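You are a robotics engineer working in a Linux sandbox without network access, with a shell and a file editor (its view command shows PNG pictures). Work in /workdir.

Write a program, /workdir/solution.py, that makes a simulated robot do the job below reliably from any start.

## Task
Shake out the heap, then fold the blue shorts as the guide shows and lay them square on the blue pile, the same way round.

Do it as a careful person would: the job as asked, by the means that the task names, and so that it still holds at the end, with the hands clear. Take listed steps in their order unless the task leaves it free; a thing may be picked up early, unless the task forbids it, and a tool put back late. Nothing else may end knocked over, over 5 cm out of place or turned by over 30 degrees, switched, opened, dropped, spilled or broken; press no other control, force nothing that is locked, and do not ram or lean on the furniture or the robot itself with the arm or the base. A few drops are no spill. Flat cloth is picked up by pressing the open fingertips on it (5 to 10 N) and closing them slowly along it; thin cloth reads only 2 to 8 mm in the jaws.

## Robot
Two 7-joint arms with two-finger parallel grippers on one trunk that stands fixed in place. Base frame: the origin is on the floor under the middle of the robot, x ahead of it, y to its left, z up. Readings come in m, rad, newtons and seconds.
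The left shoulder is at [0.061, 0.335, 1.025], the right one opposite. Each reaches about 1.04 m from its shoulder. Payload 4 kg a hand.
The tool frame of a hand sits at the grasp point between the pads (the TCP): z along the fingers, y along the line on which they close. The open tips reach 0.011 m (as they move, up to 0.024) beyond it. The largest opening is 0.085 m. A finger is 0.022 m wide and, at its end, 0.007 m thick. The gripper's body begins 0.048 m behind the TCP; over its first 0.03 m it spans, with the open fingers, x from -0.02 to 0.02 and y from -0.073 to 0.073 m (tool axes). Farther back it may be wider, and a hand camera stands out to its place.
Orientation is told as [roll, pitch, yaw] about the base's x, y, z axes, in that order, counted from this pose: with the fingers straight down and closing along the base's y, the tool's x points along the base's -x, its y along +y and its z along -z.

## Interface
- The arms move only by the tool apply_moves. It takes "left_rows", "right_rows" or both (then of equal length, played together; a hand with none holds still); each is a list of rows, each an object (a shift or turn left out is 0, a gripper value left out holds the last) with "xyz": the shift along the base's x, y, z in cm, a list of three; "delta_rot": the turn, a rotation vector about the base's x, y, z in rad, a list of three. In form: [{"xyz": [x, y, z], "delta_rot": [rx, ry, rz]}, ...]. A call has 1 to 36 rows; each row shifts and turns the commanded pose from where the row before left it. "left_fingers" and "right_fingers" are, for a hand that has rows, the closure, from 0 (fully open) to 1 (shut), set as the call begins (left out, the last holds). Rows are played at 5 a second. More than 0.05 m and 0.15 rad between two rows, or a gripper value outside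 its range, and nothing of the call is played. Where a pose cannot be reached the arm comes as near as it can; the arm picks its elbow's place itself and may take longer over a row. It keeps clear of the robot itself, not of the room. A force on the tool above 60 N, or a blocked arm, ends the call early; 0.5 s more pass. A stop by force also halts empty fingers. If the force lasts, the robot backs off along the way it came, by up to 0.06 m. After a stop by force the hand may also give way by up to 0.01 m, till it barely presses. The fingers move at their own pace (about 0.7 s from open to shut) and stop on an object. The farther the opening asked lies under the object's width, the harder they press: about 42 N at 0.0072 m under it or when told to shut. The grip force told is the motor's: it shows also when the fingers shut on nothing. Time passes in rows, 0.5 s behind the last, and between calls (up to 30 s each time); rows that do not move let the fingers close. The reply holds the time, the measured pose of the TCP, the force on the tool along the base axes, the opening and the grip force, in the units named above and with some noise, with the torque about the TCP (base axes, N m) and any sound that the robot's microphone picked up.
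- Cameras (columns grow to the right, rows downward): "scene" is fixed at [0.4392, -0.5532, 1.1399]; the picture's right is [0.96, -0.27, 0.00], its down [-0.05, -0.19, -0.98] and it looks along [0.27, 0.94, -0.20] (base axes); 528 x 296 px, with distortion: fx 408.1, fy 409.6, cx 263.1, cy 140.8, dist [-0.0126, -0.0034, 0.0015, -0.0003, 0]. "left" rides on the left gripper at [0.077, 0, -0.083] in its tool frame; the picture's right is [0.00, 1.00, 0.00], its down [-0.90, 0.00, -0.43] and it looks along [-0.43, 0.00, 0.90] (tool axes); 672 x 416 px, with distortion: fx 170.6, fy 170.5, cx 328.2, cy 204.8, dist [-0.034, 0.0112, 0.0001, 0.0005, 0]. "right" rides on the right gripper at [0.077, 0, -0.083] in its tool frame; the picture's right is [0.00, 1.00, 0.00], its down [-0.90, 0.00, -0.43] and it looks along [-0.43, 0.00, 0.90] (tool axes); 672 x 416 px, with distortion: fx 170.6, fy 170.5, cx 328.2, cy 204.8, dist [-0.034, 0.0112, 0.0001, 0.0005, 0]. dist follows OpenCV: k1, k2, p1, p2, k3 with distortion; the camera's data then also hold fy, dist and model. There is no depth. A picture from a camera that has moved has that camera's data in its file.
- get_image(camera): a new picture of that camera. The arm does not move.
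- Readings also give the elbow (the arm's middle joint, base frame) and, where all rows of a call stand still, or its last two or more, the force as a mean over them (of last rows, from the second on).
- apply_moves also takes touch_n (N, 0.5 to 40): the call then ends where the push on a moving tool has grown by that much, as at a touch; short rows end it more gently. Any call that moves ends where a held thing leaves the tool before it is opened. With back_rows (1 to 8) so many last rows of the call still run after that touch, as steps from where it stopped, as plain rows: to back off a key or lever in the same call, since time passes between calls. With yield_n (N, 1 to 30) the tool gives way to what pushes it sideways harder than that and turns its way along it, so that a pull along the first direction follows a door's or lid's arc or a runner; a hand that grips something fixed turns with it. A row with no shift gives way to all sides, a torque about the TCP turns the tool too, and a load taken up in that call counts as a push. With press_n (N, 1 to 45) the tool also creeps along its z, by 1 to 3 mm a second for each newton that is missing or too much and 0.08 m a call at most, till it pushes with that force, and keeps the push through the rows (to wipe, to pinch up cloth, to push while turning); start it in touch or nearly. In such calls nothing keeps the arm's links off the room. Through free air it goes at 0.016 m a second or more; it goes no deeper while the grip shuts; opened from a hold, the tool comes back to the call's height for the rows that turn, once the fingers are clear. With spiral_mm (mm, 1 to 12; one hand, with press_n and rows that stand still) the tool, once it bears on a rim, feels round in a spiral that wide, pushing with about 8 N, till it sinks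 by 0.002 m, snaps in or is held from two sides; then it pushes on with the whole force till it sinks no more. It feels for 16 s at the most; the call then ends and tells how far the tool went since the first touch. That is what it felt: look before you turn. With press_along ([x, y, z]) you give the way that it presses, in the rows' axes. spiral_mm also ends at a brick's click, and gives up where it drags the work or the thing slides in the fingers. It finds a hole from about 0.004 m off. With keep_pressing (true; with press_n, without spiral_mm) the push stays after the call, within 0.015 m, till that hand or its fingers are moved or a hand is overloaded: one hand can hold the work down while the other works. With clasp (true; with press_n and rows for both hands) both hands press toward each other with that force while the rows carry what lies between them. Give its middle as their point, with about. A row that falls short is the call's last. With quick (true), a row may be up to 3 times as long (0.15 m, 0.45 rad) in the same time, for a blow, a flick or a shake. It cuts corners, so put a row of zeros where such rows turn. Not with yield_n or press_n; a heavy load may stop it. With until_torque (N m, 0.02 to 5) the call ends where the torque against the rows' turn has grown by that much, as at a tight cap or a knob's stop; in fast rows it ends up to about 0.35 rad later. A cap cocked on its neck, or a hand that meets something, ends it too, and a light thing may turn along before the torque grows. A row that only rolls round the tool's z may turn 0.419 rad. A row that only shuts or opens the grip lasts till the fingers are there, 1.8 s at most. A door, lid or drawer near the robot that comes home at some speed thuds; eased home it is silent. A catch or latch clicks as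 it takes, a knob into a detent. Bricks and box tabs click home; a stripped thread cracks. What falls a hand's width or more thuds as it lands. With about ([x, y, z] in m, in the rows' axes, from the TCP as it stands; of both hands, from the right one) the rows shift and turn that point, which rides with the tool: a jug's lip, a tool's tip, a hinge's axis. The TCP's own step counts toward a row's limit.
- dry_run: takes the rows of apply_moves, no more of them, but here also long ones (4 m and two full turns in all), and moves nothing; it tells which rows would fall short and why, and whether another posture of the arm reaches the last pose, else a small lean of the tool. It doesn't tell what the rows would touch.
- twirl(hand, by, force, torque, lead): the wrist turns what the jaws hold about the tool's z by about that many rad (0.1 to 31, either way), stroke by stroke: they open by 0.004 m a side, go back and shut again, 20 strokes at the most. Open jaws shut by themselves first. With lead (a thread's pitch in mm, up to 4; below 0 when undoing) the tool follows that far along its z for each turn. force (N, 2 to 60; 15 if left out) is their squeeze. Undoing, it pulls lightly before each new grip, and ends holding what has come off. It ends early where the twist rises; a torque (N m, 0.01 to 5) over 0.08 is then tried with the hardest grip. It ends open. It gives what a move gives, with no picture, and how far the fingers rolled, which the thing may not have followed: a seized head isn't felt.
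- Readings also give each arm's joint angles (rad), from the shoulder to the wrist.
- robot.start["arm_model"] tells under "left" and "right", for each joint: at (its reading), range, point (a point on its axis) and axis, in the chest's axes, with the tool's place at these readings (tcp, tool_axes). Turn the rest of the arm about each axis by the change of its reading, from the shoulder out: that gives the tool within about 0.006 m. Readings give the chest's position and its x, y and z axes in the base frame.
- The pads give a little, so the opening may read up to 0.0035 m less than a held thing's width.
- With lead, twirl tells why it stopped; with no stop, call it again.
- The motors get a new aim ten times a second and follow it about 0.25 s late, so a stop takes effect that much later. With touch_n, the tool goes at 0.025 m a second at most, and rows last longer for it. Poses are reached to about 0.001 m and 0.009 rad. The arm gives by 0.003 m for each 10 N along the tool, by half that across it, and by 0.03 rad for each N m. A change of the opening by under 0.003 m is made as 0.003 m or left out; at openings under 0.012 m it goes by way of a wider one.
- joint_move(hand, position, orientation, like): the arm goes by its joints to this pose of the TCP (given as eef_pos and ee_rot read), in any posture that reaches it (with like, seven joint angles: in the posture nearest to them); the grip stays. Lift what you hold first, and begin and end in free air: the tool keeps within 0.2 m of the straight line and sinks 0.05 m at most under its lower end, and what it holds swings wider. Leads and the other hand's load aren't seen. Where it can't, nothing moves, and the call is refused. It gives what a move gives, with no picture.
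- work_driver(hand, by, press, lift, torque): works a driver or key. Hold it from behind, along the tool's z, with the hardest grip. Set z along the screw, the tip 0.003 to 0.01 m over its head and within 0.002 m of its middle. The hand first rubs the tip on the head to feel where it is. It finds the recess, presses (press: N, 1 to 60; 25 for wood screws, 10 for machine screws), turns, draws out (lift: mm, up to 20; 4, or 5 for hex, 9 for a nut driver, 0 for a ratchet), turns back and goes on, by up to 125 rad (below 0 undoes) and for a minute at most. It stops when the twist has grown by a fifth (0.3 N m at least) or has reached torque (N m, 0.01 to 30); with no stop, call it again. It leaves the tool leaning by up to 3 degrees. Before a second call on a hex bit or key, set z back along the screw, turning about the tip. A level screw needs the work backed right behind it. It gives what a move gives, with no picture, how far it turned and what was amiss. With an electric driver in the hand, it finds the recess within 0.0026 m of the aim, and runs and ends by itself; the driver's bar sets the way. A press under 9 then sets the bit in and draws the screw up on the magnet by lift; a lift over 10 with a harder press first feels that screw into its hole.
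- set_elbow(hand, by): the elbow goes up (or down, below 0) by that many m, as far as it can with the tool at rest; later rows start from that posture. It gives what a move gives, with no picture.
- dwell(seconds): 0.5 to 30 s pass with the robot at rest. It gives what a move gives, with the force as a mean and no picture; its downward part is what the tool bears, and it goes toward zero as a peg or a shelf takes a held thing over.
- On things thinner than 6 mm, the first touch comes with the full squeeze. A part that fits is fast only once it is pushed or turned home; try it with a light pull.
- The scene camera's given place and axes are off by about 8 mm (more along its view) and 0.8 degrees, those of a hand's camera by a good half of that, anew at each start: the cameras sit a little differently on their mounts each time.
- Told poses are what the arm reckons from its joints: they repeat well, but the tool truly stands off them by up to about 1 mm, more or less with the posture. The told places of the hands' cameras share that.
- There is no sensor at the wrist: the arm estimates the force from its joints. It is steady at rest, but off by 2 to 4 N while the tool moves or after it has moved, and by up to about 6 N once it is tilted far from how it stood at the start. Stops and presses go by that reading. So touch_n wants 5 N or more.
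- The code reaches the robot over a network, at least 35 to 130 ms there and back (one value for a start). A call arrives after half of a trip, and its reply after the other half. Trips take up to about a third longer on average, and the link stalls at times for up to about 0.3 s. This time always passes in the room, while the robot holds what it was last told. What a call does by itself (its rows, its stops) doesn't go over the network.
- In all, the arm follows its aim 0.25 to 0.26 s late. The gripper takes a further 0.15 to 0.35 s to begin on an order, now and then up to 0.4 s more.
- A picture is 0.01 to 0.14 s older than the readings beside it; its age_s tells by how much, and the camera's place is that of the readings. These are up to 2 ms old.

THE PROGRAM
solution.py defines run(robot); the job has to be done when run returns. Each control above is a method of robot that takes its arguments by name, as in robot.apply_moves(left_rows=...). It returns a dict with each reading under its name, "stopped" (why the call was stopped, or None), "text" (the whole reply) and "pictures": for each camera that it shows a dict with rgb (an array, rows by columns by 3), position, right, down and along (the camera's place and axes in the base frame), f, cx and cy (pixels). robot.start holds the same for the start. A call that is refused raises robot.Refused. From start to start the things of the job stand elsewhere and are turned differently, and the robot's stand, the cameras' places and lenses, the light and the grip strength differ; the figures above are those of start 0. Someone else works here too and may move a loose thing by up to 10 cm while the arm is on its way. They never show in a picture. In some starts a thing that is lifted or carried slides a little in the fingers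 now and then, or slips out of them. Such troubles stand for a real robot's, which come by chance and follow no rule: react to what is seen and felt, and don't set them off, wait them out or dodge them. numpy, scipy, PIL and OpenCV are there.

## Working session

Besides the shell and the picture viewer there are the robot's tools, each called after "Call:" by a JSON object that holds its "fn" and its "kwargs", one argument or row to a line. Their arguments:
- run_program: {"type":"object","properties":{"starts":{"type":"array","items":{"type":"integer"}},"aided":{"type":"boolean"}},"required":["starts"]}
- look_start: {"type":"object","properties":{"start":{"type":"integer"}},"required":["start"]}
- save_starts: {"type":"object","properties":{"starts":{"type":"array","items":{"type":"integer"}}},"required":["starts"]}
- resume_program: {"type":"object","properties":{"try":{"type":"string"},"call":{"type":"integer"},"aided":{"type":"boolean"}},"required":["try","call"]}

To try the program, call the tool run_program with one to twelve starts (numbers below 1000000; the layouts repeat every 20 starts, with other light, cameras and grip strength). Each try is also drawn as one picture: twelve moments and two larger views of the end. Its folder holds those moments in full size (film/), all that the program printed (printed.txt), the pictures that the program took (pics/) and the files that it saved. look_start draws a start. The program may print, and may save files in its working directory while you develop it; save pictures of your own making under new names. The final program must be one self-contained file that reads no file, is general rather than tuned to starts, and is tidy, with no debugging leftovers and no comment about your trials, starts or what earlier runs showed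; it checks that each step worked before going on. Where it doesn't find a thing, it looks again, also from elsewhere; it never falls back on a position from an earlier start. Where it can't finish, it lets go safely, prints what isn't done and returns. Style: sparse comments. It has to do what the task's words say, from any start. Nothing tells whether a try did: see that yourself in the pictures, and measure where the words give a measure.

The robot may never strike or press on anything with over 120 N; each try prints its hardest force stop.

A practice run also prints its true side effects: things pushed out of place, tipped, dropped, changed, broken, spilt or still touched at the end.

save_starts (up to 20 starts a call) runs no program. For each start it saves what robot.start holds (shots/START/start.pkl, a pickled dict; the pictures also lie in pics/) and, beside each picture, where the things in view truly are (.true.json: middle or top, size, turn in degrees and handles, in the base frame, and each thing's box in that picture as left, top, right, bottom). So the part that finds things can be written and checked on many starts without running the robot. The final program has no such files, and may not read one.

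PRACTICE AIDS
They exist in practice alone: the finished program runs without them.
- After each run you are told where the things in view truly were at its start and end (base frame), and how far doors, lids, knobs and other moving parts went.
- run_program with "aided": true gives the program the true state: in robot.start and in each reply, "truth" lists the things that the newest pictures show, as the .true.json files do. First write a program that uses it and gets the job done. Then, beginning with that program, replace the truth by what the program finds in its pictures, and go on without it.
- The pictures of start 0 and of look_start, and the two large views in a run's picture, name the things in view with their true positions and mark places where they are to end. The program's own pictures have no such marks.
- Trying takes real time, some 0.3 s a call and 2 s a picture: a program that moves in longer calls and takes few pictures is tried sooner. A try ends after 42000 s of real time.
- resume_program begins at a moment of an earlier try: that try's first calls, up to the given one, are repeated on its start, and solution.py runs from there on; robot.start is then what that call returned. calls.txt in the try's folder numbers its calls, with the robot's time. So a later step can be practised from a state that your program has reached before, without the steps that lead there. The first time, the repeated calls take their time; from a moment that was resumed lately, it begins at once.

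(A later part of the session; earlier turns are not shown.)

View /workdir/v/b.png

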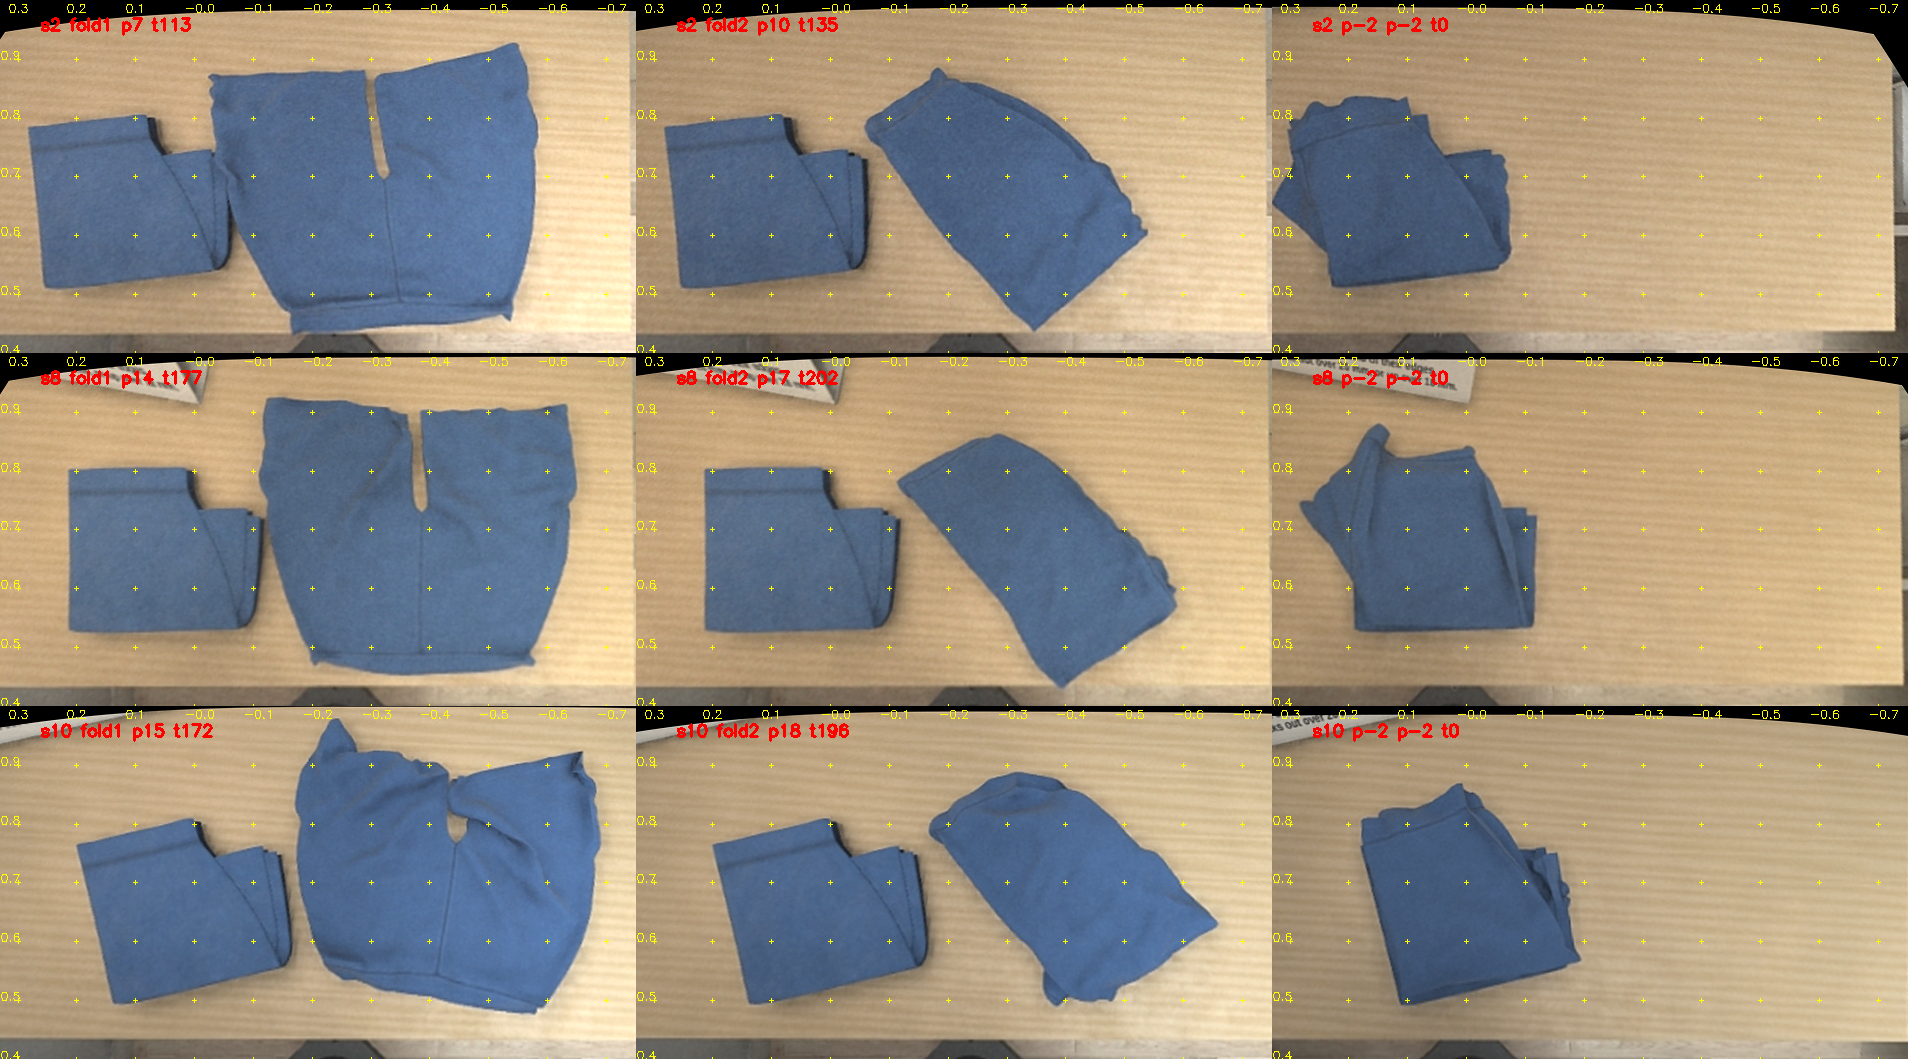

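```bash
cd /workdir && cat src/a_base.py src/b_see.py src/c_arm.py
```

```text
"""Shakes out a heap of shorts, folds them as the guide shows and lays them on their pile."""
import re

import cv2
import numpy as np
from scipy.ndimage import gaussian_filter1d, map_coordinates, maximum_filter1d
from scipy.spatial.transform import Rotation

HANDS = ("left", "right")
OTHER = {"left": "right", "right": "left"}
SIDE = {"left": 1.0, "right": -1.0}
TABLE, PILE_TOP = 0.735, 0.767
NEAR_EDGE, RIGHT_EDGE = 0.43, -0.74
OPENING = 0.085

# A folded pair seen from above: x toward the waistband, y toward the centre seam.
FOLD_X, SEAM_Y, BAND_X = -0.139, 0.157, 0.134
FOLDED = np.array([[-0.139, 0.155], [0.135, 0.160], [0.132, -0.034], [0.095, -0.036], [0.065, -0.054],
                   [0.058, -0.136], [0.04, -0.153], [-0.11, -0.142], [-0.142, -0.122]])
BAND_WIDTH = 0.038


class Trouble(Exception):
    """A step did not work."""


def vec(*a):
    return np.array(a, float)


def norm(v):
    return np.linalg.norm(v, axis=-1)


def unit(v):
    return np.asarray(v, float) / (norm(v)[..., None] + 1e-12)


def way(angle):
    return np.stack([np.cos(angle), np.sin(angle)], -1)


def heading(v):
    return float(np.arctan2(v[1], v[0]))


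def left_of(v):
    return np.stack([-v[..., 1], v[..., 0]], -1)


def wrap(angle):
    return (angle + np.pi) % (2 * np.pi) - np.pi


def at(xy, z):
    return vec(xy[0], xy[1], z)


def place(points, pose):
    x = way(pose[2])
    return np.asarray(points, float) @ np.array([x, left_of(x)]) + pose[:2]


def local(points, pose):
    x = way(pose[2])
    return (np.asarray(points, float) - pose[:2]) @ np.array([x, left_of(x)]).T


# ---------------------------------------------------------------- seeing

RES = 0.002
GRID = np.dstack(np.meshgrid(np.arange(0.34, 1.06, RES), np.arange(-0.86, 0.88, RES), indexing="ij"))


def project(pic, points):
    d = points - pic["position"]
    depth = d @ pic["along"]
    x, y = (d @ pic[k] / np.maximum(depth, 1e-3) for k in ("right", "down"))
    k1, k2, p1, p2, k3 = pic["dist"]
    r2 = np.minimum(x * x + y * y, 20)
    gain = 1 + k1 * r2 + k2 * r2 ** 2 + k3 * r2 ** 3
    u = pic["f"] * (x * gain + 2 * p1 * x * y + p2 * (r2 + 2 * x * x)) + pic["cx"]
    v = pic["fy"] * (y * gain + p1 * (r2 + 2 * y * y) + 2 * p2 * x * y) + pic["cy"]
    hidden = (depth < 0.01) | (r2 > 7)
    return (np.where(hidden, -1e3, c).astype(np.float32) for c in (u, v))


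def sample(image, points):
    cells = (np.asarray(points) - GRID[0, 0]) / RES
    return map_coordinates(image.astype(np.float32, copy=False), np.moveaxis(cells, -1, 0), order=1)


def disc(radius):
    n = 2 * round(radius / RES) + 1
    return cv2.getStructuringElement(cv2.MORPH_ELLIPSE, (n, n))


def fill(polygon, margin=0.0):
    mask = np.zeros(GRID.shape[:2], np.uint8)
    cv2.fillPoly(mask, [np.round((polygon - GRID[0, 0])[:, ::-1] / RES * 16).astype(np.int32)], 1, shift=4)
    return cv2.dilate(mask, disc(margin)) > 0


def area(mask):
    return np.count_nonzero(mask) * RES ** 2


def largest(mask):
    mask = cv2.morphologyEx(mask.astype(np.uint8), cv2.MORPH_OPEN, disc(0.004))
    n, labels, stats, _ = cv2.connectedComponentsWithStats(mask)
    return labels == (1 + stats[1:, 4].argmax() if n > 1 else -1)


def outline(mask):
    """The edge of a mask, counter-clockwise, a point every RES."""
    contour = max(cv2.findContours(mask.astype(np.uint8), cv2.RETR_EXTERNAL, cv2.CHAIN_APPROX_NONE)[0], key=len)
    edge = gaussian_filter1d(contour[:, 0, ::-1] * RES + GRID[0, 0], 1.0, axis=0, mode="wrap")
    if (left_of(edge) * np.roll(edge, -1, 0)).sum() < 0:
        edge = edge[::-1]
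    run = np.r_[0, np.cumsum(norm(np.diff(edge, axis=0)))]
    return np.column_stack([np.interp(np.arange(0, run[-1], RES), run, c) for c in edge.T])


def inward(mask, tip, radius=0.05):
    points = GRID[mask]
    return unit(points[norm(points - tip) < radius].mean(0) - tip)


def farthest(points, direction):
    reach = points @ direction
    ends = points[reach > reach.max() - 0.003]
    return ends[norm(ends - ends.mean(0)).argmin()]


class View:
    """A hand's picture redrawn as a map of the plane at height z."""

    def __init__(self, pic, z=TABLE + 0.005):
        u, v = project(pic, np.dstack([GRID, np.full(GRID.shape[:2], z)]))
        rows, columns = pic["rgb"].shape[:2]
        fingers = np.clip(228 + 0.6 * (np.abs(u - pic["cx"]) - 95), 228, rows - 2)
        self.eye, self.z = pic["position"], z
        self.seen = (u > 1) & (u < columns - 2) & (v > 1) & (v < fingers)
        rgb = pic["rgb"].astype(np.float32)
        red, _, blue = cv2.split(cv2.GaussianBlur(rgb, (0, 0), 0.9))
        self.blue = (cv2.remap((blue - red) / (blue + red + 15), u, v, cv2.INTER_LINEAR) > 0.07) & self.seen
        shade = cv2.GaussianBlur(cv2.remap(np.log(rgb.sum(2) + 10), u, v, cv2.INTER_CUBIC), (0, 0), 1.3)
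        inside = cv2.erode(self.blue.astype(np.uint8), disc(0.008))
        self.bends = [cv2.Sobel(shade, -1, dy, 2 - dy, ksize=3) / 4 * inside for dy in range(3)]

    def behind(self, pile, margin=0.018):
        """The part of the map that the pile covers."""
        foot = place(FOLDED, pile)
        top = self.eye[:2] + (foot - self.eye[:2]) * (self.eye[2] - self.z) / (self.eye[2] - PILE_TOP)
        return fill(foot, margin) | fill(top, margin)

    def line(self, points, across):
        """How clearly a dark line passes through the points, square to across; 1 is a stitched seam."""
        xx, xy, yy = (sample(b, points) for b in self.bends)
        a, b = across[..., 0], across[..., 1]
        sharp = xx * a * a + 2 * xy * a * b + yy * b * b
        return np.clip((sharp - np.abs(xx + yy - sharp)) / 0.008, 0, 1)


def rim(view, pose):
    """Points round the folded shape at pose, their outward normals, and how far beyond each the blue reaches."""
    corners = place(FOLDED, pose)
    sides = [(a + k * (b - a), left_of(unit(b - a))) for a, b in zip(corners, np.roll(corners, -1, 0))
             for k in np.arange(0.015, norm(b - a) - 0.012, 0.01) / norm(b - a)]
    points, normals = map(np.array, zip(*sides))
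    blue = sample(view.blue, points + np.arange(-0.03, 0.04, 0.001)[:, None, None] * normals)
    return points, normals, blue.sum(0) * 0.001 - 0.03


def fit_pile(view, near=None):
    """The pose of the pile and the share of its outline that is seen there."""
    score = np.where(view.seen, view.blue * 2.0 - 1, 0).astype(np.float32)[::2, ::2]
    allowed = True if near is None else norm(GRID[::2, ::2] - near[:2]) < 0.14
    best = (-1.0, ())
    for angle in np.arange(-0.8, 0.8, 0.05):
        shape = np.zeros((131, 131), np.uint8)
        corners = place(0.96 * FOLDED, vec(0, 0, angle)) / (2 * RES) + 65
        cv2.fillPoly(shape, [np.round(corners[:, ::-1] * 16).astype(np.int32)], 1, shift=4)
        ring = cv2.dilate(shape, np.ones((9, 9))) - shape
        fit = cv2.filter2D(score, -1, shape.astype(np.float32) - ring, borderType=cv2.BORDER_CONSTANT)
        fit = fit * allowed / (shape.sum() + ring.sum())
        i, j = np.unravel_index(fit.argmax(), fit.shape)
        best = max(best, (fit[i, j], (*GRID[2 * i, 2 * j], angle)))
    pose, grown = np.array(best[1]), -0.005
    for _ in range(5):
        points, normals, beyond = rim(view, pose)
        weight = 1 / (1 + ((beyond - grown) / 0.006) ** 2)
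        terms = np.column_stack([normals, (left_of(points - pose[:2]) * normals).sum(1), np.ones(len(points))])
        *change, grown = np.linalg.lstsq(terms * weight[:, None], beyond * weight, rcond=None)[0]
        pose += change
    return pose, np.mean(np.abs(beyond - np.clip(grown, -0.012, 0.003)) < 0.007)


def find_waist(view, mask, least=0.72):
    """Finds the centre seam meeting the waistband's stitching along the edge of the cloth.

    Returns the waist's pose (its middle, looking down the seam) and its left and right corner."""
    edge = outline(mask)
    n = len(edge)
    normal = left_of(unit(np.roll(edge, -10, 0) - np.roll(edge, 10, 0)))
    depths = np.arange(0.026, 0.047, 0.002)[:, None, None]
    band = view.line(edge + depths * normal, normal).max(0)
    beside = [np.mean([np.roll(band, side * k) for k in range(5, 50)], 0) for side in (1, -1)]
    straight = norm(np.roll(edge, 50, 0) - np.roll(edge, -50, 0)) > 0.16
    slants = np.arange(-0.45, 0.46, 0.03)
    steps = np.arange(0.01, 0.15, 0.004)[:, None, None]
    seams = []
    for slant in slants:
        axis = normal * np.cos(slant) + left_of(normal) * np.sin(slant)
        ray = view.line(edge + BAND_WIDTH * normal + steps * axis, left_of(axis))
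        seams.append((ray + maximum_filter1d(ray, 3, axis=1, mode="wrap")).mean(0) / 2)
    score = np.min([np.max(seams, 0), *beside], 0) * straight
    i = score.argmax()
    if score[i] < least:
        return None
    angle = heading(normal[i]) + slants[np.argmax(seams, 0)[i]]
    middle = edge[i] + BAND_WIDTH * (normal[i] - way(angle))
    bulge = ((np.roll(edge, -12, 0) + np.roll(edge, 12, 0) - 2 * edge) * normal).sum(1)
    arcs = np.arange(50, 105)
    corners = []
    for side in (-1, 1):
        where = (i + side * arcs) % n
        corners.append(edge[where[np.argmax(bulge[where] - 0.1 * np.abs(arcs * RES - 0.16))]])
    return vec(*middle, wrap(angle)), corners


def find_hems(mask, waist):
    """The crotch and each leg's inner and outer hem corner, left leg first; no crotch where the legs touch."""
    edge = outline(mask)
    edge = np.roll(edge, -norm(edge - waist[:2]).argmin(), 0)
    along, aside = local(edge, waist).T
    outer = [np.argmax(along + 0.8 * side * aside) for side in (1, -1)]
    between = np.arange(outer[1], outer[0])
    if len(between) < 50:
        return None, None, edge[outer]
    notch = between[np.argmin(along[between] + (np.abs(aside[between]) > 0.07))]
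    if not (0.2 < along[notch] < 0.37 and abs(aside[notch]) < 0.07):
        return None, None, edge[outer]
    inner = [leg[np.argmax(along[leg] - 0.9 * side * aside[leg])]
             for side, leg in ((1, np.arange(notch, outer[0] + 1)), (-1, np.arange(outer[1], notch + 1)))]
    return edge[notch], edge[inner], edge[outer]


def plan_fold(mask, held):
    """Chooses the line across the halved shorts that gives the pile's shape.

    held is the pose of the centre fold: its waist end, looking toward the hems.
    Returns the line's pose (as a pile's), its two ends and the worst misfit."""
    edge = outline(mask)[::2]
    directions = way(np.arange(8) * np.pi / 4).T
    wanted = (FOLDED @ directions).max(0)
    best = None
    for length in np.arange(0.20, 0.32, 0.004):
        for skew in np.arange(-0.3, 0.31, 0.02):
            line = vec(*(held[:2] + length * way(held[2])), held[2] + np.pi + skew)
            x, y = local(edge, line).T
            if x.max() < 0.1 or x.min() > -0.1:
                continue
            folded = np.column_stack([FOLD_X + np.abs(x) - 0.003, y])
            over = (folded @ directions).max(0) - wanted
            shift = (over[6] - over[2]) / 2
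            over += shift * directions[1]
            cost = np.square(over).sum() + (x.max() + FOLD_X - 0.003 - BAND_X) ** 2
            if best is None or cost < best[0]:
                ends = y[np.abs(x) < 0.006]
                best = cost, line, shift, (ends.max(), ends.min()), np.abs(over).max()
    if best is None:
        raise Trouble("the halved shorts are too short")
    _, line, shift, ends, misfit = best
    return vec(*place([-FOLD_X, -shift], line), line[2]), place([[0, y] for y in ends], line), misfit


# ---------------------------------------------------------------- moving

DOWN = np.diag([-1.0, 1.0, -1.0])
UPPER_ARM, FOREARM, HAND, FINGERTIP = 0.421, 0.314, 0.31, 0.02


def shoulder(hand):
    return vec(0.06, 0.335 * SIDE[hand], 1.025)


def azimuth(hand, point):
    return heading(point[:2] - shoulder(hand)[:2])


def tool(yaw, lean=(0, 0)):
    """Fingers down, the camera's side toward yaw, then tipped toward lean by its length."""
    c, s = way(yaw)
    upright = np.array([[c, s, 0], [s, -c, 0], [0, 0, -1]])
    return Rotation.from_rotvec([lean[1], -lean[0], 0]).as_matrix() @ upright


def overreach(hand, tip, axes):
    wrist = tip - (HAND + FINGERTIP) * axes[:, 2] - shoulder(hand)
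    length, flat = norm(wrist), norm(wrist[:2])
    cosine = (length ** 2 + FOREARM ** 2 - UPPER_ARM ** 2) / (2 * length * FOREARM)
    pitch = np.arctan2(wrist[2], flat) - np.arccos(np.clip(cosine, -1, 1))
    forearm = at(wrist[:2] / flat * np.cos(pitch), np.sin(pitch))
    return max(0, length - 0.705) + 0.1 * max(0, np.arccos(np.clip(forearm @ axes[:, 2], -1, 1)) - 1.8)


def carry(hand, tip, yaw=None, lean=(0, 0)):
    """The pose with the fingertips at tip, tipped outward as far as the reach needs."""
    outward = azimuth(hand, tip)
    options = [tool(outward if yaw is None else yaw, lean + extra * way(outward)) for extra in np.arange(0, 2, 0.04)]
    axes = min(options, key=lambda a: overreach(hand, tip, a))
    return tip - FINGERTIP * axes[:, 2], axes


def touch(hand, spot, closing, least_tilt=0.0):
    """The pose with both fingertips level on spot, closing as nearly along closing as the reach allows.

    Returns the pose, its yaw and its cost."""
    outward, best = azimuth(hand, spot), None
    for yaw in outward + np.arange(-1.6, 1.61, 0.05):
        askew = abs(wrap(2 * (yaw + np.pi / 2 - heading(closing)))) / 2
        for tilt in np.arange(least_tilt, 1.05, 0.04):
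            axes = tool(yaw, tilt * way(yaw))
            short = overreach(hand, spot, axes)
            cost = askew + tilt ** 2 + 100 * short + 0.05 * abs(yaw - outward)
            if best is None or cost < best[2]:
                best = (spot - FINGERTIP * axes[:, 2] + at(0.01 * tilt * way(yaw), 0.011 * np.sin(tilt)), axes), yaw, cost
            if not short:
                break
    return best


def station(y):
    return vec(0.54, y, 1.16), tool(0, (0.2, 0))


def raised(poses, dz):
    return {hand: (p + vec(0, 0, dz), axes) for hand, (p, axes) in poses.items()}


def shaken(poses, times, depth=0.11):
    return [dict(leg, step=0.14) for _ in range(times) for leg in (raised(poses, -depth), poses)]


class Arms:
    def __init__(self, robot):
        self.robot, self.now = robot, robot.start
        self.holding = set()

    def pose(self, hand):
        axes = Rotation.from_euler("xyz", self.now[hand + "_ee_rot"]).as_matrix() @ DOWN
        return np.array(self.now[hand + "_eef_pos"], float), axes

    def tip(self, hand):
        p, axes = self.pose(hand)
        return p + FINGERTIP * axes[:, 2]

    def has_cloth(self, hand):
        return 0.0008 < self.now[hand + "_gripper_width"] < 0.035

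    def look(self, hand, z=TABLE + 0.005):
        return View(self.robot.get_image(camera=hand)["pictures"][hand], z)

    def send(self, **args):
        try:
            self.now = self.robot.apply_moves(**args)
        except self.robot.Refused as refusal:
            raise Trouble(str(refusal))
        lost = {hand for hand in self.holding if not self.has_cloth(hand)}
        self.holding -= lost
        if self.now["stopped"] or lost:
            raise Trouble(self.now["stopped"] or "the cloth left the fingers")

    def follow(self, legs, step=0.09, gaps=None):
        """Plays legs of {hand: pose}; a leg may name its own longest step or least number of rows.

        Returns how far a hand ended from its goal."""
        legs = [leg for leg in legs if leg]
        gaps = {**dict.fromkeys(self.holding, 0.0), **(gaps or {})}
        fingers = {hand + "_fingers": 1 - gap / OPENING for hand, gap in gaps.items()}
        goals = {hand: leg[hand] for leg in legs for hand in HANDS if hand in leg}
        while legs:
            here, rows, ends = {hand: self.pose(hand) for hand in {*goals, *gaps}}, [], []
            for leg in legs:
                moves, n = {}, leg.get("rows", 1)
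                for hand, (p0, axes0) in here.items():
                    p1, axes1 = here[hand] = leg.get(hand, here[hand])
                    shift, turn = moves[hand] = p1 - p0, Rotation.from_matrix(axes1 @ axes0.T).as_rotvec()
                    n = max(n, int(np.ceil(max(norm(shift) / leg.get("step", step), norm(turn) / 0.3) - 0.02)))
                if len(rows) + n > 36:
                    break
                rows += n * [{hand: {"xyz": (100 * shift / n).tolist(), "delta_rot": (turn / n).tolist()}
                              for hand, (shift, turn) in moves.items()}]
                ends.append(len(rows))
            self.send(quick=True, **fingers, **{hand + "_rows": [row[hand] for row in rows] for hand in here})
            short = re.search(r"out of reach.*?row (\d+)", self.now["text"])
            legs = legs[1 + np.searchsorted(ends, int(short[1]) if short else len(rows)):]
        return max((norm(self.pose(hand)[0] - p) for hand, (p, _) in goals.items()), default=0.0)

    def grip(self, gaps, rows=1, **args):
        for hand, gap in gaps.items():
            args.update({hand + "_rows": [{}] * rows, hand + "_fingers": 1 - gap / OPENING})
        self.send(**args)

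    def pinch(self, poses, gaps, via=(), press=7):
        """Presses the open fingertips on the cloth and closes them along it."""
        legs = [*via, raised(poses, 0.07), dict(raised(poses, 0.02), step=0.05), dict(raised(poses, 0.002), step=0.018)]
        if self.follow(legs, gaps=gaps) > 0.02:
            raise Trouble("a hand did not get to the cloth")
        push = {"press_n": press, "press_along": [0, 0, -1]}
        self.grip(gaps, rows=2, **push)
        self.grip(dict.fromkeys(poses, 0.0), **push)
        self.holding |= {hand for hand in poses if self.has_cloth(hand)}
        if not self.holding >= set(poses):
            raise Trouble("a pinch caught no cloth")

    def let_go(self, hands, gap=0.04):
        """Opens the fingers; returns the legs that draw them clear."""
        self.holding -= set(hands)
        self.grip(dict.fromkeys(hands, gap))
        back = {hand: (p - 0.025 * axes[:, 2], axes) for hand in hands for p, axes in [self.pose(hand)]}
        return [dict(raised(back, 0.005), step=0.02), raised(back, 0.09)]

    def untangle(self, hand, pose):
        """Brings an empty hand to pose in the arm's plain posture."""
        swing = SIDE[hand] * azimuth(hand, pose[0])
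        try:
            self.now = self.robot.joint_move(
                hand=hand, position=pose[0].tolist(), like=[-swing, 0.35, 0, 1.2, 0, 1.4, swing],
                orientation=Rotation.from_matrix(pose[1] @ DOWN).as_euler("xyz").tolist())
        except self.robot.Refused:
            twist = SIDE[hand] * self.now[hand + "_joint angles"][6]
            self.follow([{hand: (pose[0], tool(-twist / 2))}, {hand: pose}])
```

```bash
cd /workdir && cat src/d_job.py src/y_dbg.py src/z_exp.py dev/mk.sh dev/tv.py dev/lg.py
```

```text
# ---------------------------------------------------------------- the job

V = {"lay": "A", "mid": "a", "gap2": 0.045, "press2": 8}


class Job:
    def __init__(self, robot):
        self.arms = Arms(robot)
        self.pile = None
        self.view = self.mask = None
        self.last_tip, self.spreads_left = None, 0

    def note(self, *a):
        pass

    def find_pile(self, hand):
        for near in (self.pile, None):
            pose, fit = fit_pile(self.arms.look(hand, PILE_TOP - 0.007), near)
            self.note("pile", pose, fit)
            if fit > 0.6:
                self.pile = pose
                return True
        return False

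    def begin(self):
        self.arms.untangle("left", station(0.45))
        self.arms.untangle("right", station(0.0))
        for y in (0.0, -0.25, 0.12):
            self.arms.follow([{"right": station(y)}])
            if self.find_pile("right"):
                return
        raise Trouble("the pile is not to be seen")

    def look(self, hand):
        self.view = self.arms.look(hand)
        self.mask = largest(self.view.blue & ~self.view.behind(self.pile) & (GRID[..., 0] < 1.0))
        return area(self.mask) > 0.012

    def survey(self, legs=()):
        """Takes both hands up, and looks at the pile and at the table to the right of it."""
        self.arms.follow(legs)
        self.arms.follow([{"left": station(self.pile[1] + 0.03), "right": station(-0.42)}], gaps=dict.fromkeys(HANDS, OPENING))
        self.find_pile("left")
        found = self.look("right")
        self.note("survey", area(self.mask))
        return found

    def spot(self, xy):
        on_pile = sample(fill(place(FOLDED, self.pile), 0.03), [xy])[0] > 0.5
        return at(xy, (PILE_TOP if on_pile else TABLE) + 0.004)

    def lifted(self):
        return {h: carry(h, self.arms.tip(h) + vec(0, 0, 0.12)) for h in HANDS if self.arms.tip(h)[2] < 0.88}

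    def pinch_tip(self, hand, tip, inset, gap, rise=0.0, via=()):
        direction = inward(self.mask, tip)
        pose, _, _ = touch(hand, self.spot(tip + inset * direction) + vec(0, 0, rise), left_of(direction))
        self.arms.pinch({hand: pose}, {hand: gap}, via)

    def pick_up(self):
        """Finds the shorts wherever they lie and takes them by an outer tip."""
        self.arms.follow([self.lifted(), {h: station(0.42 * SIDE[h]) for h in HANDS}], gaps=dict.fromkeys(HANDS, OPENING))
        for hand in HANDS:
            if self.look(hand) and SIDE[hand] * (GRID[self.mask].mean(0)[1] - self.pile[1]) > 0:
                points = GRID[self.mask]
                points = points[points[:, 0] > NEAR_EDGE]
                toward = shoulder(OTHER[hand])[:2] - points.mean(0)
                tip = farthest(points, unit(toward))
                self.note("heap", hand, tip)
                self.pinch_tip(hand, tip, 0.03, 0.07, rise=0.008)
                return
        pose, _, _ = touch("right", self.spot(place([0.08, 0.03], self.pile)) + vec(0, 0, 0.02), way(self.pile[2]))
        self.arms.pinch({"right": pose}, {"right": 0.06})

    def trail(self, hand):
        """Shakes the shorts from one hand, draws them along the table and takes their far end in the other."""
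        arms, free, side = self.arms, OTHER[hand], SIDE[hand]
        if free in arms.holding:
            arms.holding.remove(free)
            arms.grip({free: 0.06})
        here, y = arms.tip(hand)[:2], self.pile[1]
        over, start = vec(0.56, y + 0.33 * side), vec(0.52, y + 0.11 * side, 1.42)
        end = vec(0.78, 0.72, 0.93) if side > 0 else vec(0.88, -0.68, 0.93)
        hang = {hand: carry(hand, at(over, 1.5))}
        rising = [{hand: carry(hand, at(here + k * (over - here), z))} for k, z in ((0.1, 1.25), (0.5, 1.47))]
        rising[0][free] = carry(free, vec(0.62, -0.62 * side, 1.12))
        arms.follow([self.lifted(), *rising, hang, *shaken(hang, 2), {hand: carry(hand, start)}, {"rows": 2},
                     *({hand: carry(hand, start + k * (end - start)), "step": 0.07} for k in (0.5, 1))], gaps={free: OPENING})
        eye = vec(0.46, y + 0.2 * side, 1.04), tool(0.6 * side, 0.5 * way(0.6 * side))
        for rise in (0.0, 0.08, 0.16):
            arms.follow([{hand: carry(hand, end + vec(0, 0, rise)), free: eye}])
            if self.look(free):
                tip = farthest(GRID[self.mask], unit(start - end)[:2])
                if not sample(self.view.behind(self.pile, 0.03), [tip])[0]:
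                    break
        else:
            raise Trouble("the trailing end is not to be seen")
        self.note("trailed", tip, rise)
        self.pinch_tip(free, tip, 0.018, 0.06)

    def shake_out(self):
        """Works its way to the two outer hem corners, shakes the shorts between them and lays them down."""
        arms, turns = self.arms, ["right", "left", "right"]
        if not arms.holding and self.last_tip is not None:
            tip, self.last_tip = self.last_tip, None
            points = GRID[self.mask]
            self.pinch_tip("right", farthest(points[norm(points - tip) < 0.2], way(0.9)), 0.02, 0.06)
            turns = ["right"]
        if not arms.holding:
            self.pick_up()
        if "right" not in arms.holding:
            turns = ["left", "right"]
        for hand in turns:
            self.trail(hand)
        held = arms.tip("right")
        span = min(0.57, norm(held - arms.tip("left")) + 0.25 * (held[2] - TABLE) - 0.01)
        middle = np.clip(self.pile[1] - 0.40, -0.42, -0.36)
        self.note("span", span)

        def pair(x, z, step=0.05):
            return {**{h: carry(h, vec(x, middle + SIDE[h] * span / 2, z), lean=(0.5, 0)) for h in HANDS}, "step": step}

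        hang = {h: pair(0.6, 1.3)[h] for h in HANDS}
        arms.follow([{**self.lifted(), "right": carry("right", held + vec(-0.14, 0.06, 0.12))}, hang, *shaken(hang, 3),
                     pair(0.5, 1.17, 0.09), pair(0.56, 1.08), pair(0.70, 0.93), pair(0.85, 0.775)])
        tip = arms.tip("left")[:2]
        if self.survey(arms.let_go(HANDS)):
            self.last_tip = tip

    def spread(self, waist, corners):
        """Takes the waistband by its ends and lays the shorts out with the legs pointing away."""
        arms, self.last_tip = self.arms, None
        spots = sorted((c + 0.03 * inward(self.mask, c) for c in corners), key=lambda p: p[0] * 0.5 - p[1])
        grips = {h: touch(h, self.spot(p), way(waist[2])) for h, p in zip(HANDS, spots)}
        self.note("waist", waist, corners, [g[1:] for g in grips.values()])
        if max(cost for _, _, cost in grips.values()) > 2.5:
            raise Trouble("the waistband is out of reach")
        arms.pinch({h: g[0] for h, g in grips.items()}, dict.fromkeys(HANDS, 0.045))
        span = np.clip(norm(spots[0] - spots[1]) + 0.005, 0.28, 0.33)
        middle = np.clip(self.pile[1] - 0.43, -0.43, -0.36)

        def pair(x, z, dy=0.0, **leg):
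            return {**{h: carry(h, vec(x, middle + dy + SIDE[h] * span / 2, z), -np.pi / 2, (0.5, 0)) for h in HANDS}, **leg}

        first = raised({h: arms.pose(h) for h in HANDS}, 0.06)
        if V["lay"] == "C" or abs(waist[2]) > 0.6:
            hang = pair(0.6, 1.36)
            legs = [first, pair(0.6, 1.1), hang, *shaken(hang, 2), pair(0.6, 1.3, rows=3), pair(0.86, 1.25, 0.05, rows=3),
                    pair(0.86, 1.14, 0.05, rows=1, step=0.14)]
        else:
            top = pair(0.86, {"A": 1.06, "B": 1.14}[V["lay"]], 0.05)
            legs = [first, pair(0.7, 0.96), top, *shaken(top, 1, 0.06), {"rows": 1}]
        arms.follow(legs + [pair(0.67, 0.94, 0.02, step=0.05), pair(0.49, TABLE + 0.02, step=0.05)])
        self.survey(arms.let_go(HANDS))

    def tug(self, corner, goal):
        """Moves one corner of the lying shorts to goal."""
        arms, direction = self.arms, inward(self.mask, corner)
        spot = self.spot(corner + 0.025 * direction)
        pose, yaw, _ = touch("right", spot, left_of(unit(goal - corner)))
        arms.pinch({"right": pose}, {"right": 0.04})
        end = self.spot(spot[:2] + goal - corner) + vec(0, 0, 0.012)
        arms.follow([{"right": carry("right", p, yaw)} for p in (0.6 * spot + 0.4 * end + vec(0, 0, 0.05), end + vec(0, 0, 0.03), end)], step=0.04)
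        self.survey(arms.let_go(["right"], 0.03))

    def flatten(self):
        """Draws the pleats out of the legs; returns the waist's pose and the inner hem corners."""
        for tugs in range(5):
            found = find_waist(self.view, self.mask, 0.5)
            if found is None or abs(found[0][2]) > 0.6 or found[0][0] > 0.6:
                raise Trouble("the shorts do not lie open")
            waist = found[0]
            crotch, inner, outer = find_hems(self.mask, waist)
            self.note("hems", waist, found[1], None if crotch is None else local([crotch, *inner], waist), local(outer, waist))
            wide = 0.30 if crotch is None else 0.28
            goals = place([[0.425, wide], [0.425, -wide]], waist)
            lack = wide - local(outer, waist)[:, 1] * [1, -1]
            k = lack.argmax()
            if tugs < 4 and lack[k] > 0.04:
                self.tug(outer[k], goals[k])
            elif crotch is None:
                break
            elif norm(inner[0] - inner[1]) > 0.058:
                k = np.abs(local(inner, waist)[:, 1]).argmax()
                self.tug(inner[k], inner[1 - k] + 0.025 * unit(inner[k] - inner[1 - k]))
            else:
                return waist, inner
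        raise Trouble("the legs do not lie flat")

    def fold_legs(self, waist, inner):
        """Lifts the shorts by their centre line, so that leg hangs on leg, and lays them down beside the pile."""
        arms = self.arms
        axis = unit(inner.mean(0) - waist[:2])
        inset = 0.02 if V["mid"] == "a" else 0.014
        spots = {"left": waist[:2] + inset * axis, "right": inner.mean(0) - 0.02 * axis}
        gaps = {"left": 0.045, "right": min(OPENING, norm(inner[0] - inner[1]) + 0.04)}
        closing = {"left": way(0.75) if V["mid"] == "a" else axis, "right": left_of(axis)}
        grips = {h: touch(h, self.spot(spots[h]), closing[h], 0.7 if h == "left" else 0.55) for h in HANDS}
        self.note("fold1", spots, gaps, [g[1:] for g in grips.values()])
        arms.pinch({h: g[0] for h, g in grips.items()}, gaps, press=V["press2"])
        span = norm(spots["left"] - spots["right"]) + 0.01 - 0.02 * abs(left_of(way(grips["left"][1])) @ axis)
        begin, finish = heading(-axis) % (2 * np.pi), 0.7
        end = vec(0.77, -0.22)
        end[1] += np.clip((((place(FOLDED, self.pile) - end) @ left_of(way(finish))).min() - 0.05) / np.cos(finish), -0.05, 0.12)
        travel = np.clip(0.99 - norm(end - shoulder("left")[:2]), 0.1, 0.19)

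        def line(tip, angle, hem_z, **leg):
            hem = at(tip[:2] - np.sqrt(span ** 2 - (hem_z - tip[2]) ** 2) * way(angle), hem_z)
            done = np.clip((begin - angle) / (begin - finish), 0, 1)
            for h, p, tilt in zip(HANDS, (tip, hem), (0.7, 0.55)):
                yaw = grips[h][1]
                leg[h] = carry(h, p, yaw + done * (finish - np.pi - yaw), (tilt - 0.15 * done) * way(yaw + done * (finish - np.pi / 2 - yaw)))
            return leg

        def landing(k):
            tip = end + k * travel * way(-0.95)
            hem = end - span * way(finish) + k * 0.32 * way(-0.8)
            return line(at(tip, TABLE + 0.034 + 0.16 * k), heading(tip - hem), TABLE + 0.024 + 0.29 * k, step=0.05)

        hang = line(vec(0.62, -0.18, 1.12), 2.0, 1.12)
        arms.follow([line(at(spots["left"] + vec(0, 0.05), 0.83), begin - 0.12, 0.87, step=0.05),
                     line(vec(0.51, -0.24, 1.0), 2.7, 1.08), hang, *shaken(hang, 2, 0.06)])
        self.note("hang1")
        arms.follow([line(vec(0.74, -0.2, 1.03), 1.5, 1.09), landing(1), {"rows": 1}, landing(0.5), landing(0)])
        held = vec(*(arms.tip("left")[:2] + 0.02 * way(finish)), finish + np.pi)
        if not self.survey(arms.let_go(HANDS, 0.035)):
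            raise Trouble("the halved shorts are not to be seen")
        return held

    def fold_onto_pile(self, held):
        """Lifts the halved shorts by the line of the second fold and lays them on the pile, waistband on top."""
        arms = self.arms
        folded, ends, misfit = plan_fold(self.mask, held)
        self.note("fold2", held, folded, ends, misfit)
        if misfit > 0.07:
            raise Trouble("leg does not lie on leg")
        across = unit(ends[0] - ends[1])
        spots = {"left": ends[0] - 0.024 * across, "right": ends[1] + 0.026 * across}
        arms.pinch({h: touch(h, self.spot(p), way(folded[2]))[0] for h, p in spots.items()}, dict.fromkeys(HANDS, V["gap2"]), press=V["press2"])
        aside = {h: local(p, folded)[1] + 0.003 * SIDE[h] for h, p in spots.items()}

        def pair(pose, x, z, lean, **leg):
            return {**{h: carry(h, at(place([x, aside[h]], pose), z), pose[2] - np.pi / 2, lean * way(pose[2])) for h in HANDS}, **leg}

        hang = pair(folded, FOLD_X, 1.12, 0.0)
        arms.follow([pair(folded, FOLD_X, 0.85, 0.0, step=0.04), hang, *shaken(hang, 1, 0.05), pair(self.pile, 0.1, 1.1, 0.3)], step=0.07)
        self.note("hang2")
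        x0, x1, z0, z1 = BAND_X + 0.04, FOLD_X + V["gap2"] / 2, PILE_TOP + 0.255, PILE_TOP + 0.02
        arms.follow([pair(self.pile, x0, z0 + 0.03, 0.3), {"rows": 2},
                     *(pair(self.pile, x0 + k * (x1 - x0), z0 + k * (z1 - z0), 0.3 + 0.45 * k) for k in (0, 0.5, 1))], step=0.035)
        self.note("laid2")
        arms.follow(arms.let_go(HANDS, 0.03))

    def check(self):
        self.arms.follow([{"left": station(0.45), "right": station(self.pile[1])}], gaps=dict.fromkeys(HANDS, OPENING))
        self.arms.look("right", PILE_TOP + 0.008)
        self.note("placed")

    def attempt(self):
        found = None
        if self.spreads_left and not self.arms.holding and self.survey([self.lifted()]):
            found = find_waist(self.view, self.mask)
        if found is None:
            self.shake_out()
            self.spreads_left = 2
            found = area(self.mask) > 0.05 and find_waist(self.view, self.mask)
            if not found:
                raise Trouble("the waistband does not show")
        self.spreads_left -= 1
        self.spread(*found)
        self.fold_onto_pile(self.fold_legs(*self.flatten()))
        self.check()



# ================================================================ practice wrapper
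import time, traceback
STARTS = {0: [0.4039, 0.48, 1.1049], 1: [0.3021, 0.4518, 1.0529], 2: [0.4949, 0.5665, 1.0173], 3: [0.2954, 0.4555, 1.093], 4: [0.3646, 0.5072, 1.0298], 5: [0.4253, 0.5455, 1.1055], 6: [0.4376, 0.58, 1.1059], 7: [0.4379, 0.6115, 1.0493], 8: [0.415, 0.6058, 1.061], 9: [0.4703, 0.5301, 1.0746], 10: [0.5094, 0.5539, 1.0109], 11: [0.4511, 0.5976, 0.9967], 12: [0.4482, 0.489, 1.0461], 13: [0.4095, 0.5127, 1.1056], 14: [0.4457, 0.5342, 1.0975], 15: [0.4187, 0.6063, 1.0518], 16: [0.4122, 0.4725, 1.0924], 17: [0.33, 0.4812, 1.0245], 18: [0.4308, 0.5578, 1.0819], 19: [0.4559, 0.5987, 1.059]}
T0 = time.time()


class Stop(Exception):
    pass


def short(a):
    if isinstance(a, dict):
        return {k: short(v) for k, v in a.items()}
    if isinstance(a, np.ndarray):
        return np.round(a, 3).tolist()
    if isinstance(a, (list, tuple)):
        return [short(x) for x in a]
    return round(float(a), 3) if isinstance(a, (float, np.floating)) else a


class Spy:
    def __init__(s, robot, cap):
        s.robot, s.start, s.Refused, s.n, s.cap, s.r, s.truth = robot, robot.start, robot.Refused, 0, cap, robot.start, None
        s.lines, s.brief, s.pics = [], [], 0

    def say(s, *a, brief=False):
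        line = "#%d t=%.0f " % (s.n, s.r["clock"]) + " ".join(str(short(x)) for x in a)
        s.lines.append(line)
        if brief:
            s.brief.append(line[:150])
        open("log.txt", "w").write("\n".join(s.lines) + "\n")

    def __getattr__(s, name):
        def call(**kw):
            if s.r["clock"] > s.cap and name != "get_image":
                raise Stop()
            s.n += 1
            r = getattr(s.robot, name)(**kw)
            s.truth = r.get("truth") or s.truth
            if name == "get_image":
                s.pics += 1
            else:
                s.r = r
                extra = [l[:260] for l in r["text"].split("\n") if not l.startswith(("left_", "right_", "chest", "clock", "left joints", "right joints", "stops so far"))]
                s.say("  .", name[:5], [(r[h + "_eef_pos"], round(r[h + "_gripper_width"] * 1e3, 1), np.array(r[h + "_force"]).round(), np.array(r[h + "_joint angles"]).round(1)) for h in HANDS], extra or "")
            return r
        return call


def note(self, tag, *a):
    spy = self.arms.robot
    if tag in ("hang1", "hang2", "laid2", "placed"):
        spy.get_image(camera="scene")
    t = [t for t in spy.truth or [] if t["name"] == "blue shorts"]
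    spy.say(tag, 'p%d' % (spy.pics - 1), *a)
    if tag == "pile":
        spy.say("    true", [(t["centre"], t["yaw"]) for t in spy.truth or [] if t["name"].startswith("folded")])
    elif t:
        spy.say("    true", t[0]["own_corners"], t[0]["neck"], t[0]["lies_open"], t[0]["top_z"])
    if tag in ("survey", "fold1", "fold2", "placed"):
        spy.brief.append("%s@%.0f" % (tag, spy.r["clock"]) + ("(%.2f)" % t[0]["lies_open"] if t and tag == "survey" else ""))


Job.note = note


def variant(k):
    return {"lay": "ABC"[k % 3], "mid": "ab"[k // 3 % 2], "gap2": (0.04, 0.06)[k % 2], "press2": (7, 10)[k // 6 % 2]}


def run(robot):
    k = min(STARTS, key=lambda i: norm(vec(*STARTS[i]) - robot.start["left_eef_pos"]))
    V.update(variant(k))
    spy = Spy(robot, 245)
    spy.say(k, V, brief=True)
    job = Job(spy)
    try:
        job.begin()
        for _ in range(8):
            try:
                job.attempt()
                break
            except Trouble as trouble:
                spy.say("TROUBLE", str(trouble)[:70], brief=True)
    except Stop:
        pass
    except Exception:
        spy.brief.append(traceback.format_exc()[-700:])
    print(" | ".join(spy.brief), "real", int(time.time() - T0))
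cat src/a_base.py src/b_see.py src/c_arm.py src/d_job.py src/y_dbg.py src/z_exp.py > solution.py
"""tv.py RUN spec [box] [res] [cols] ; spec = start:tag[:k],... (start * = all; tag may be pN; k index or *), top views -> v/b.png"""
import sys,glob,os,re; sys.path.insert(0,'dev')
from viz import *
def pics(r): return [os.path.basename(f)[:-4] for f in sorted(glob.glob(r+'/pics/*.png')) if not os.path.basename(f).startswith('000')]
def tags(r):
    out=[]
    for l in open(r+'/log.txt'):
        m=re.match(r"#(\d+) t=(\d+) (\w+) p(\d+) ?(.*)",l)
        if m: out.append((m[3],int(m[4]),int(m[2]),m[5]))
    return out
def runs(R,st='*'): return sorted(glob.glob(f"runs/{R}_start{st}"),key=lambda r:int(r.split('start')[1]))
if __name__=="__main__":
    R=sys.argv[1]
    box=[float(a) for a in sys.argv[3].split(',')] if len(sys.argv)>3 and sys.argv[3]!='-' else [0.38,1.0,-0.80,-0.04]
    res=float(sys.argv[4]) if len(sys.argv)>4 else 0.0017
    cols=int(sys.argv[5]) if len(sys.argv)>5 else 4
    z=float(sys.argv[6]) if len(sys.argv)>6 else 0.74
    a=[]
    for sp in sys.argv[2].split(','):
        st,tag,*k=sp.split(':')
        for r in runs(R,st):
            ps=pics(r)
            if re.fullmatch(r'p-?\d+',tag): T=[(tag,int(tag[1:]),0,'')]
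            else:
                T=[t for t in tags(r) if t[0]==tag]
                if k and k[0]!='*': T=T[int(k[0]):][:1]
            for t in T:
                p=load(r,ps[t[1]])
                if 'scene' in ps[t[1]] or (len(k)>1 and k[1]=='raw'):
                    H,W=len(np.arange(box[1],box[0],-res)),len(np.arange(box[3],box[2],-res))
                    im=np.zeros((H,W,3),np.uint8); s=cv2.resize(p['rgb'][:,:,::-1],(W,int(W*p['rgb'].shape[0]/p['rgb'].shape[1]))); im[:len(s)]=s[:H]
                else: im=ortho(p,z=z,x=box[:2],y=box[2:],res=res)
                im=cv2.convertScaleAbs(im,alpha=170/max(60,np.percentile(im.mean(2),75)))
                cv2.putText(im,f"s{r.split('start')[1]} {t[0]} p{t[1]} t{t[2]}",(40,30),0,0.55,(0,0,255),2); a.append(im)
    cols=min(cols,len(a))
    while len(a)%cols: a.append(a[0]*0)
    cv2.imwrite('v/b.png',np.vstack([np.hstack(a[i:i+cols]) for i in range(0,len(a),cols)]))
import sys,re,ast,glob
f=glob.glob(f"runs/{sys.argv[1]}_start{sys.argv[2]}/**/log.txt",recursive=True)[0]
lo,hi=(int(sys.argv[3]),int(sys.argv[4])) if len(sys.argv)>3 else (0,9999)
for l in open(f):
    m=re.match(r"#(\d+) t=(\d+)   \. (\w+) (\[\[.*?\]\]\]) ?(.*)",l)
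    n=int(l.split()[0][1:])
    if not lo<=n<=hi: continue
    if m:
        d=ast.literal_eval(m[4]); s=''
        for h in d: s+=' | %.3f %.3f %.3f w%.1f F%d q %s'%(*h[0],h[1],sum(x*x for x in h[2])**.5,' '.join('%.1f'%q for q in h[3]))
        e=m[5].replace("hand out of reach, approached as far as the arm can:","").replace("the arm would meet the other arm","ARM").replace("short by","")
        print('#'+m[1],m[2]+s,e[:230])
    else: print(l.strip()[:230])
```

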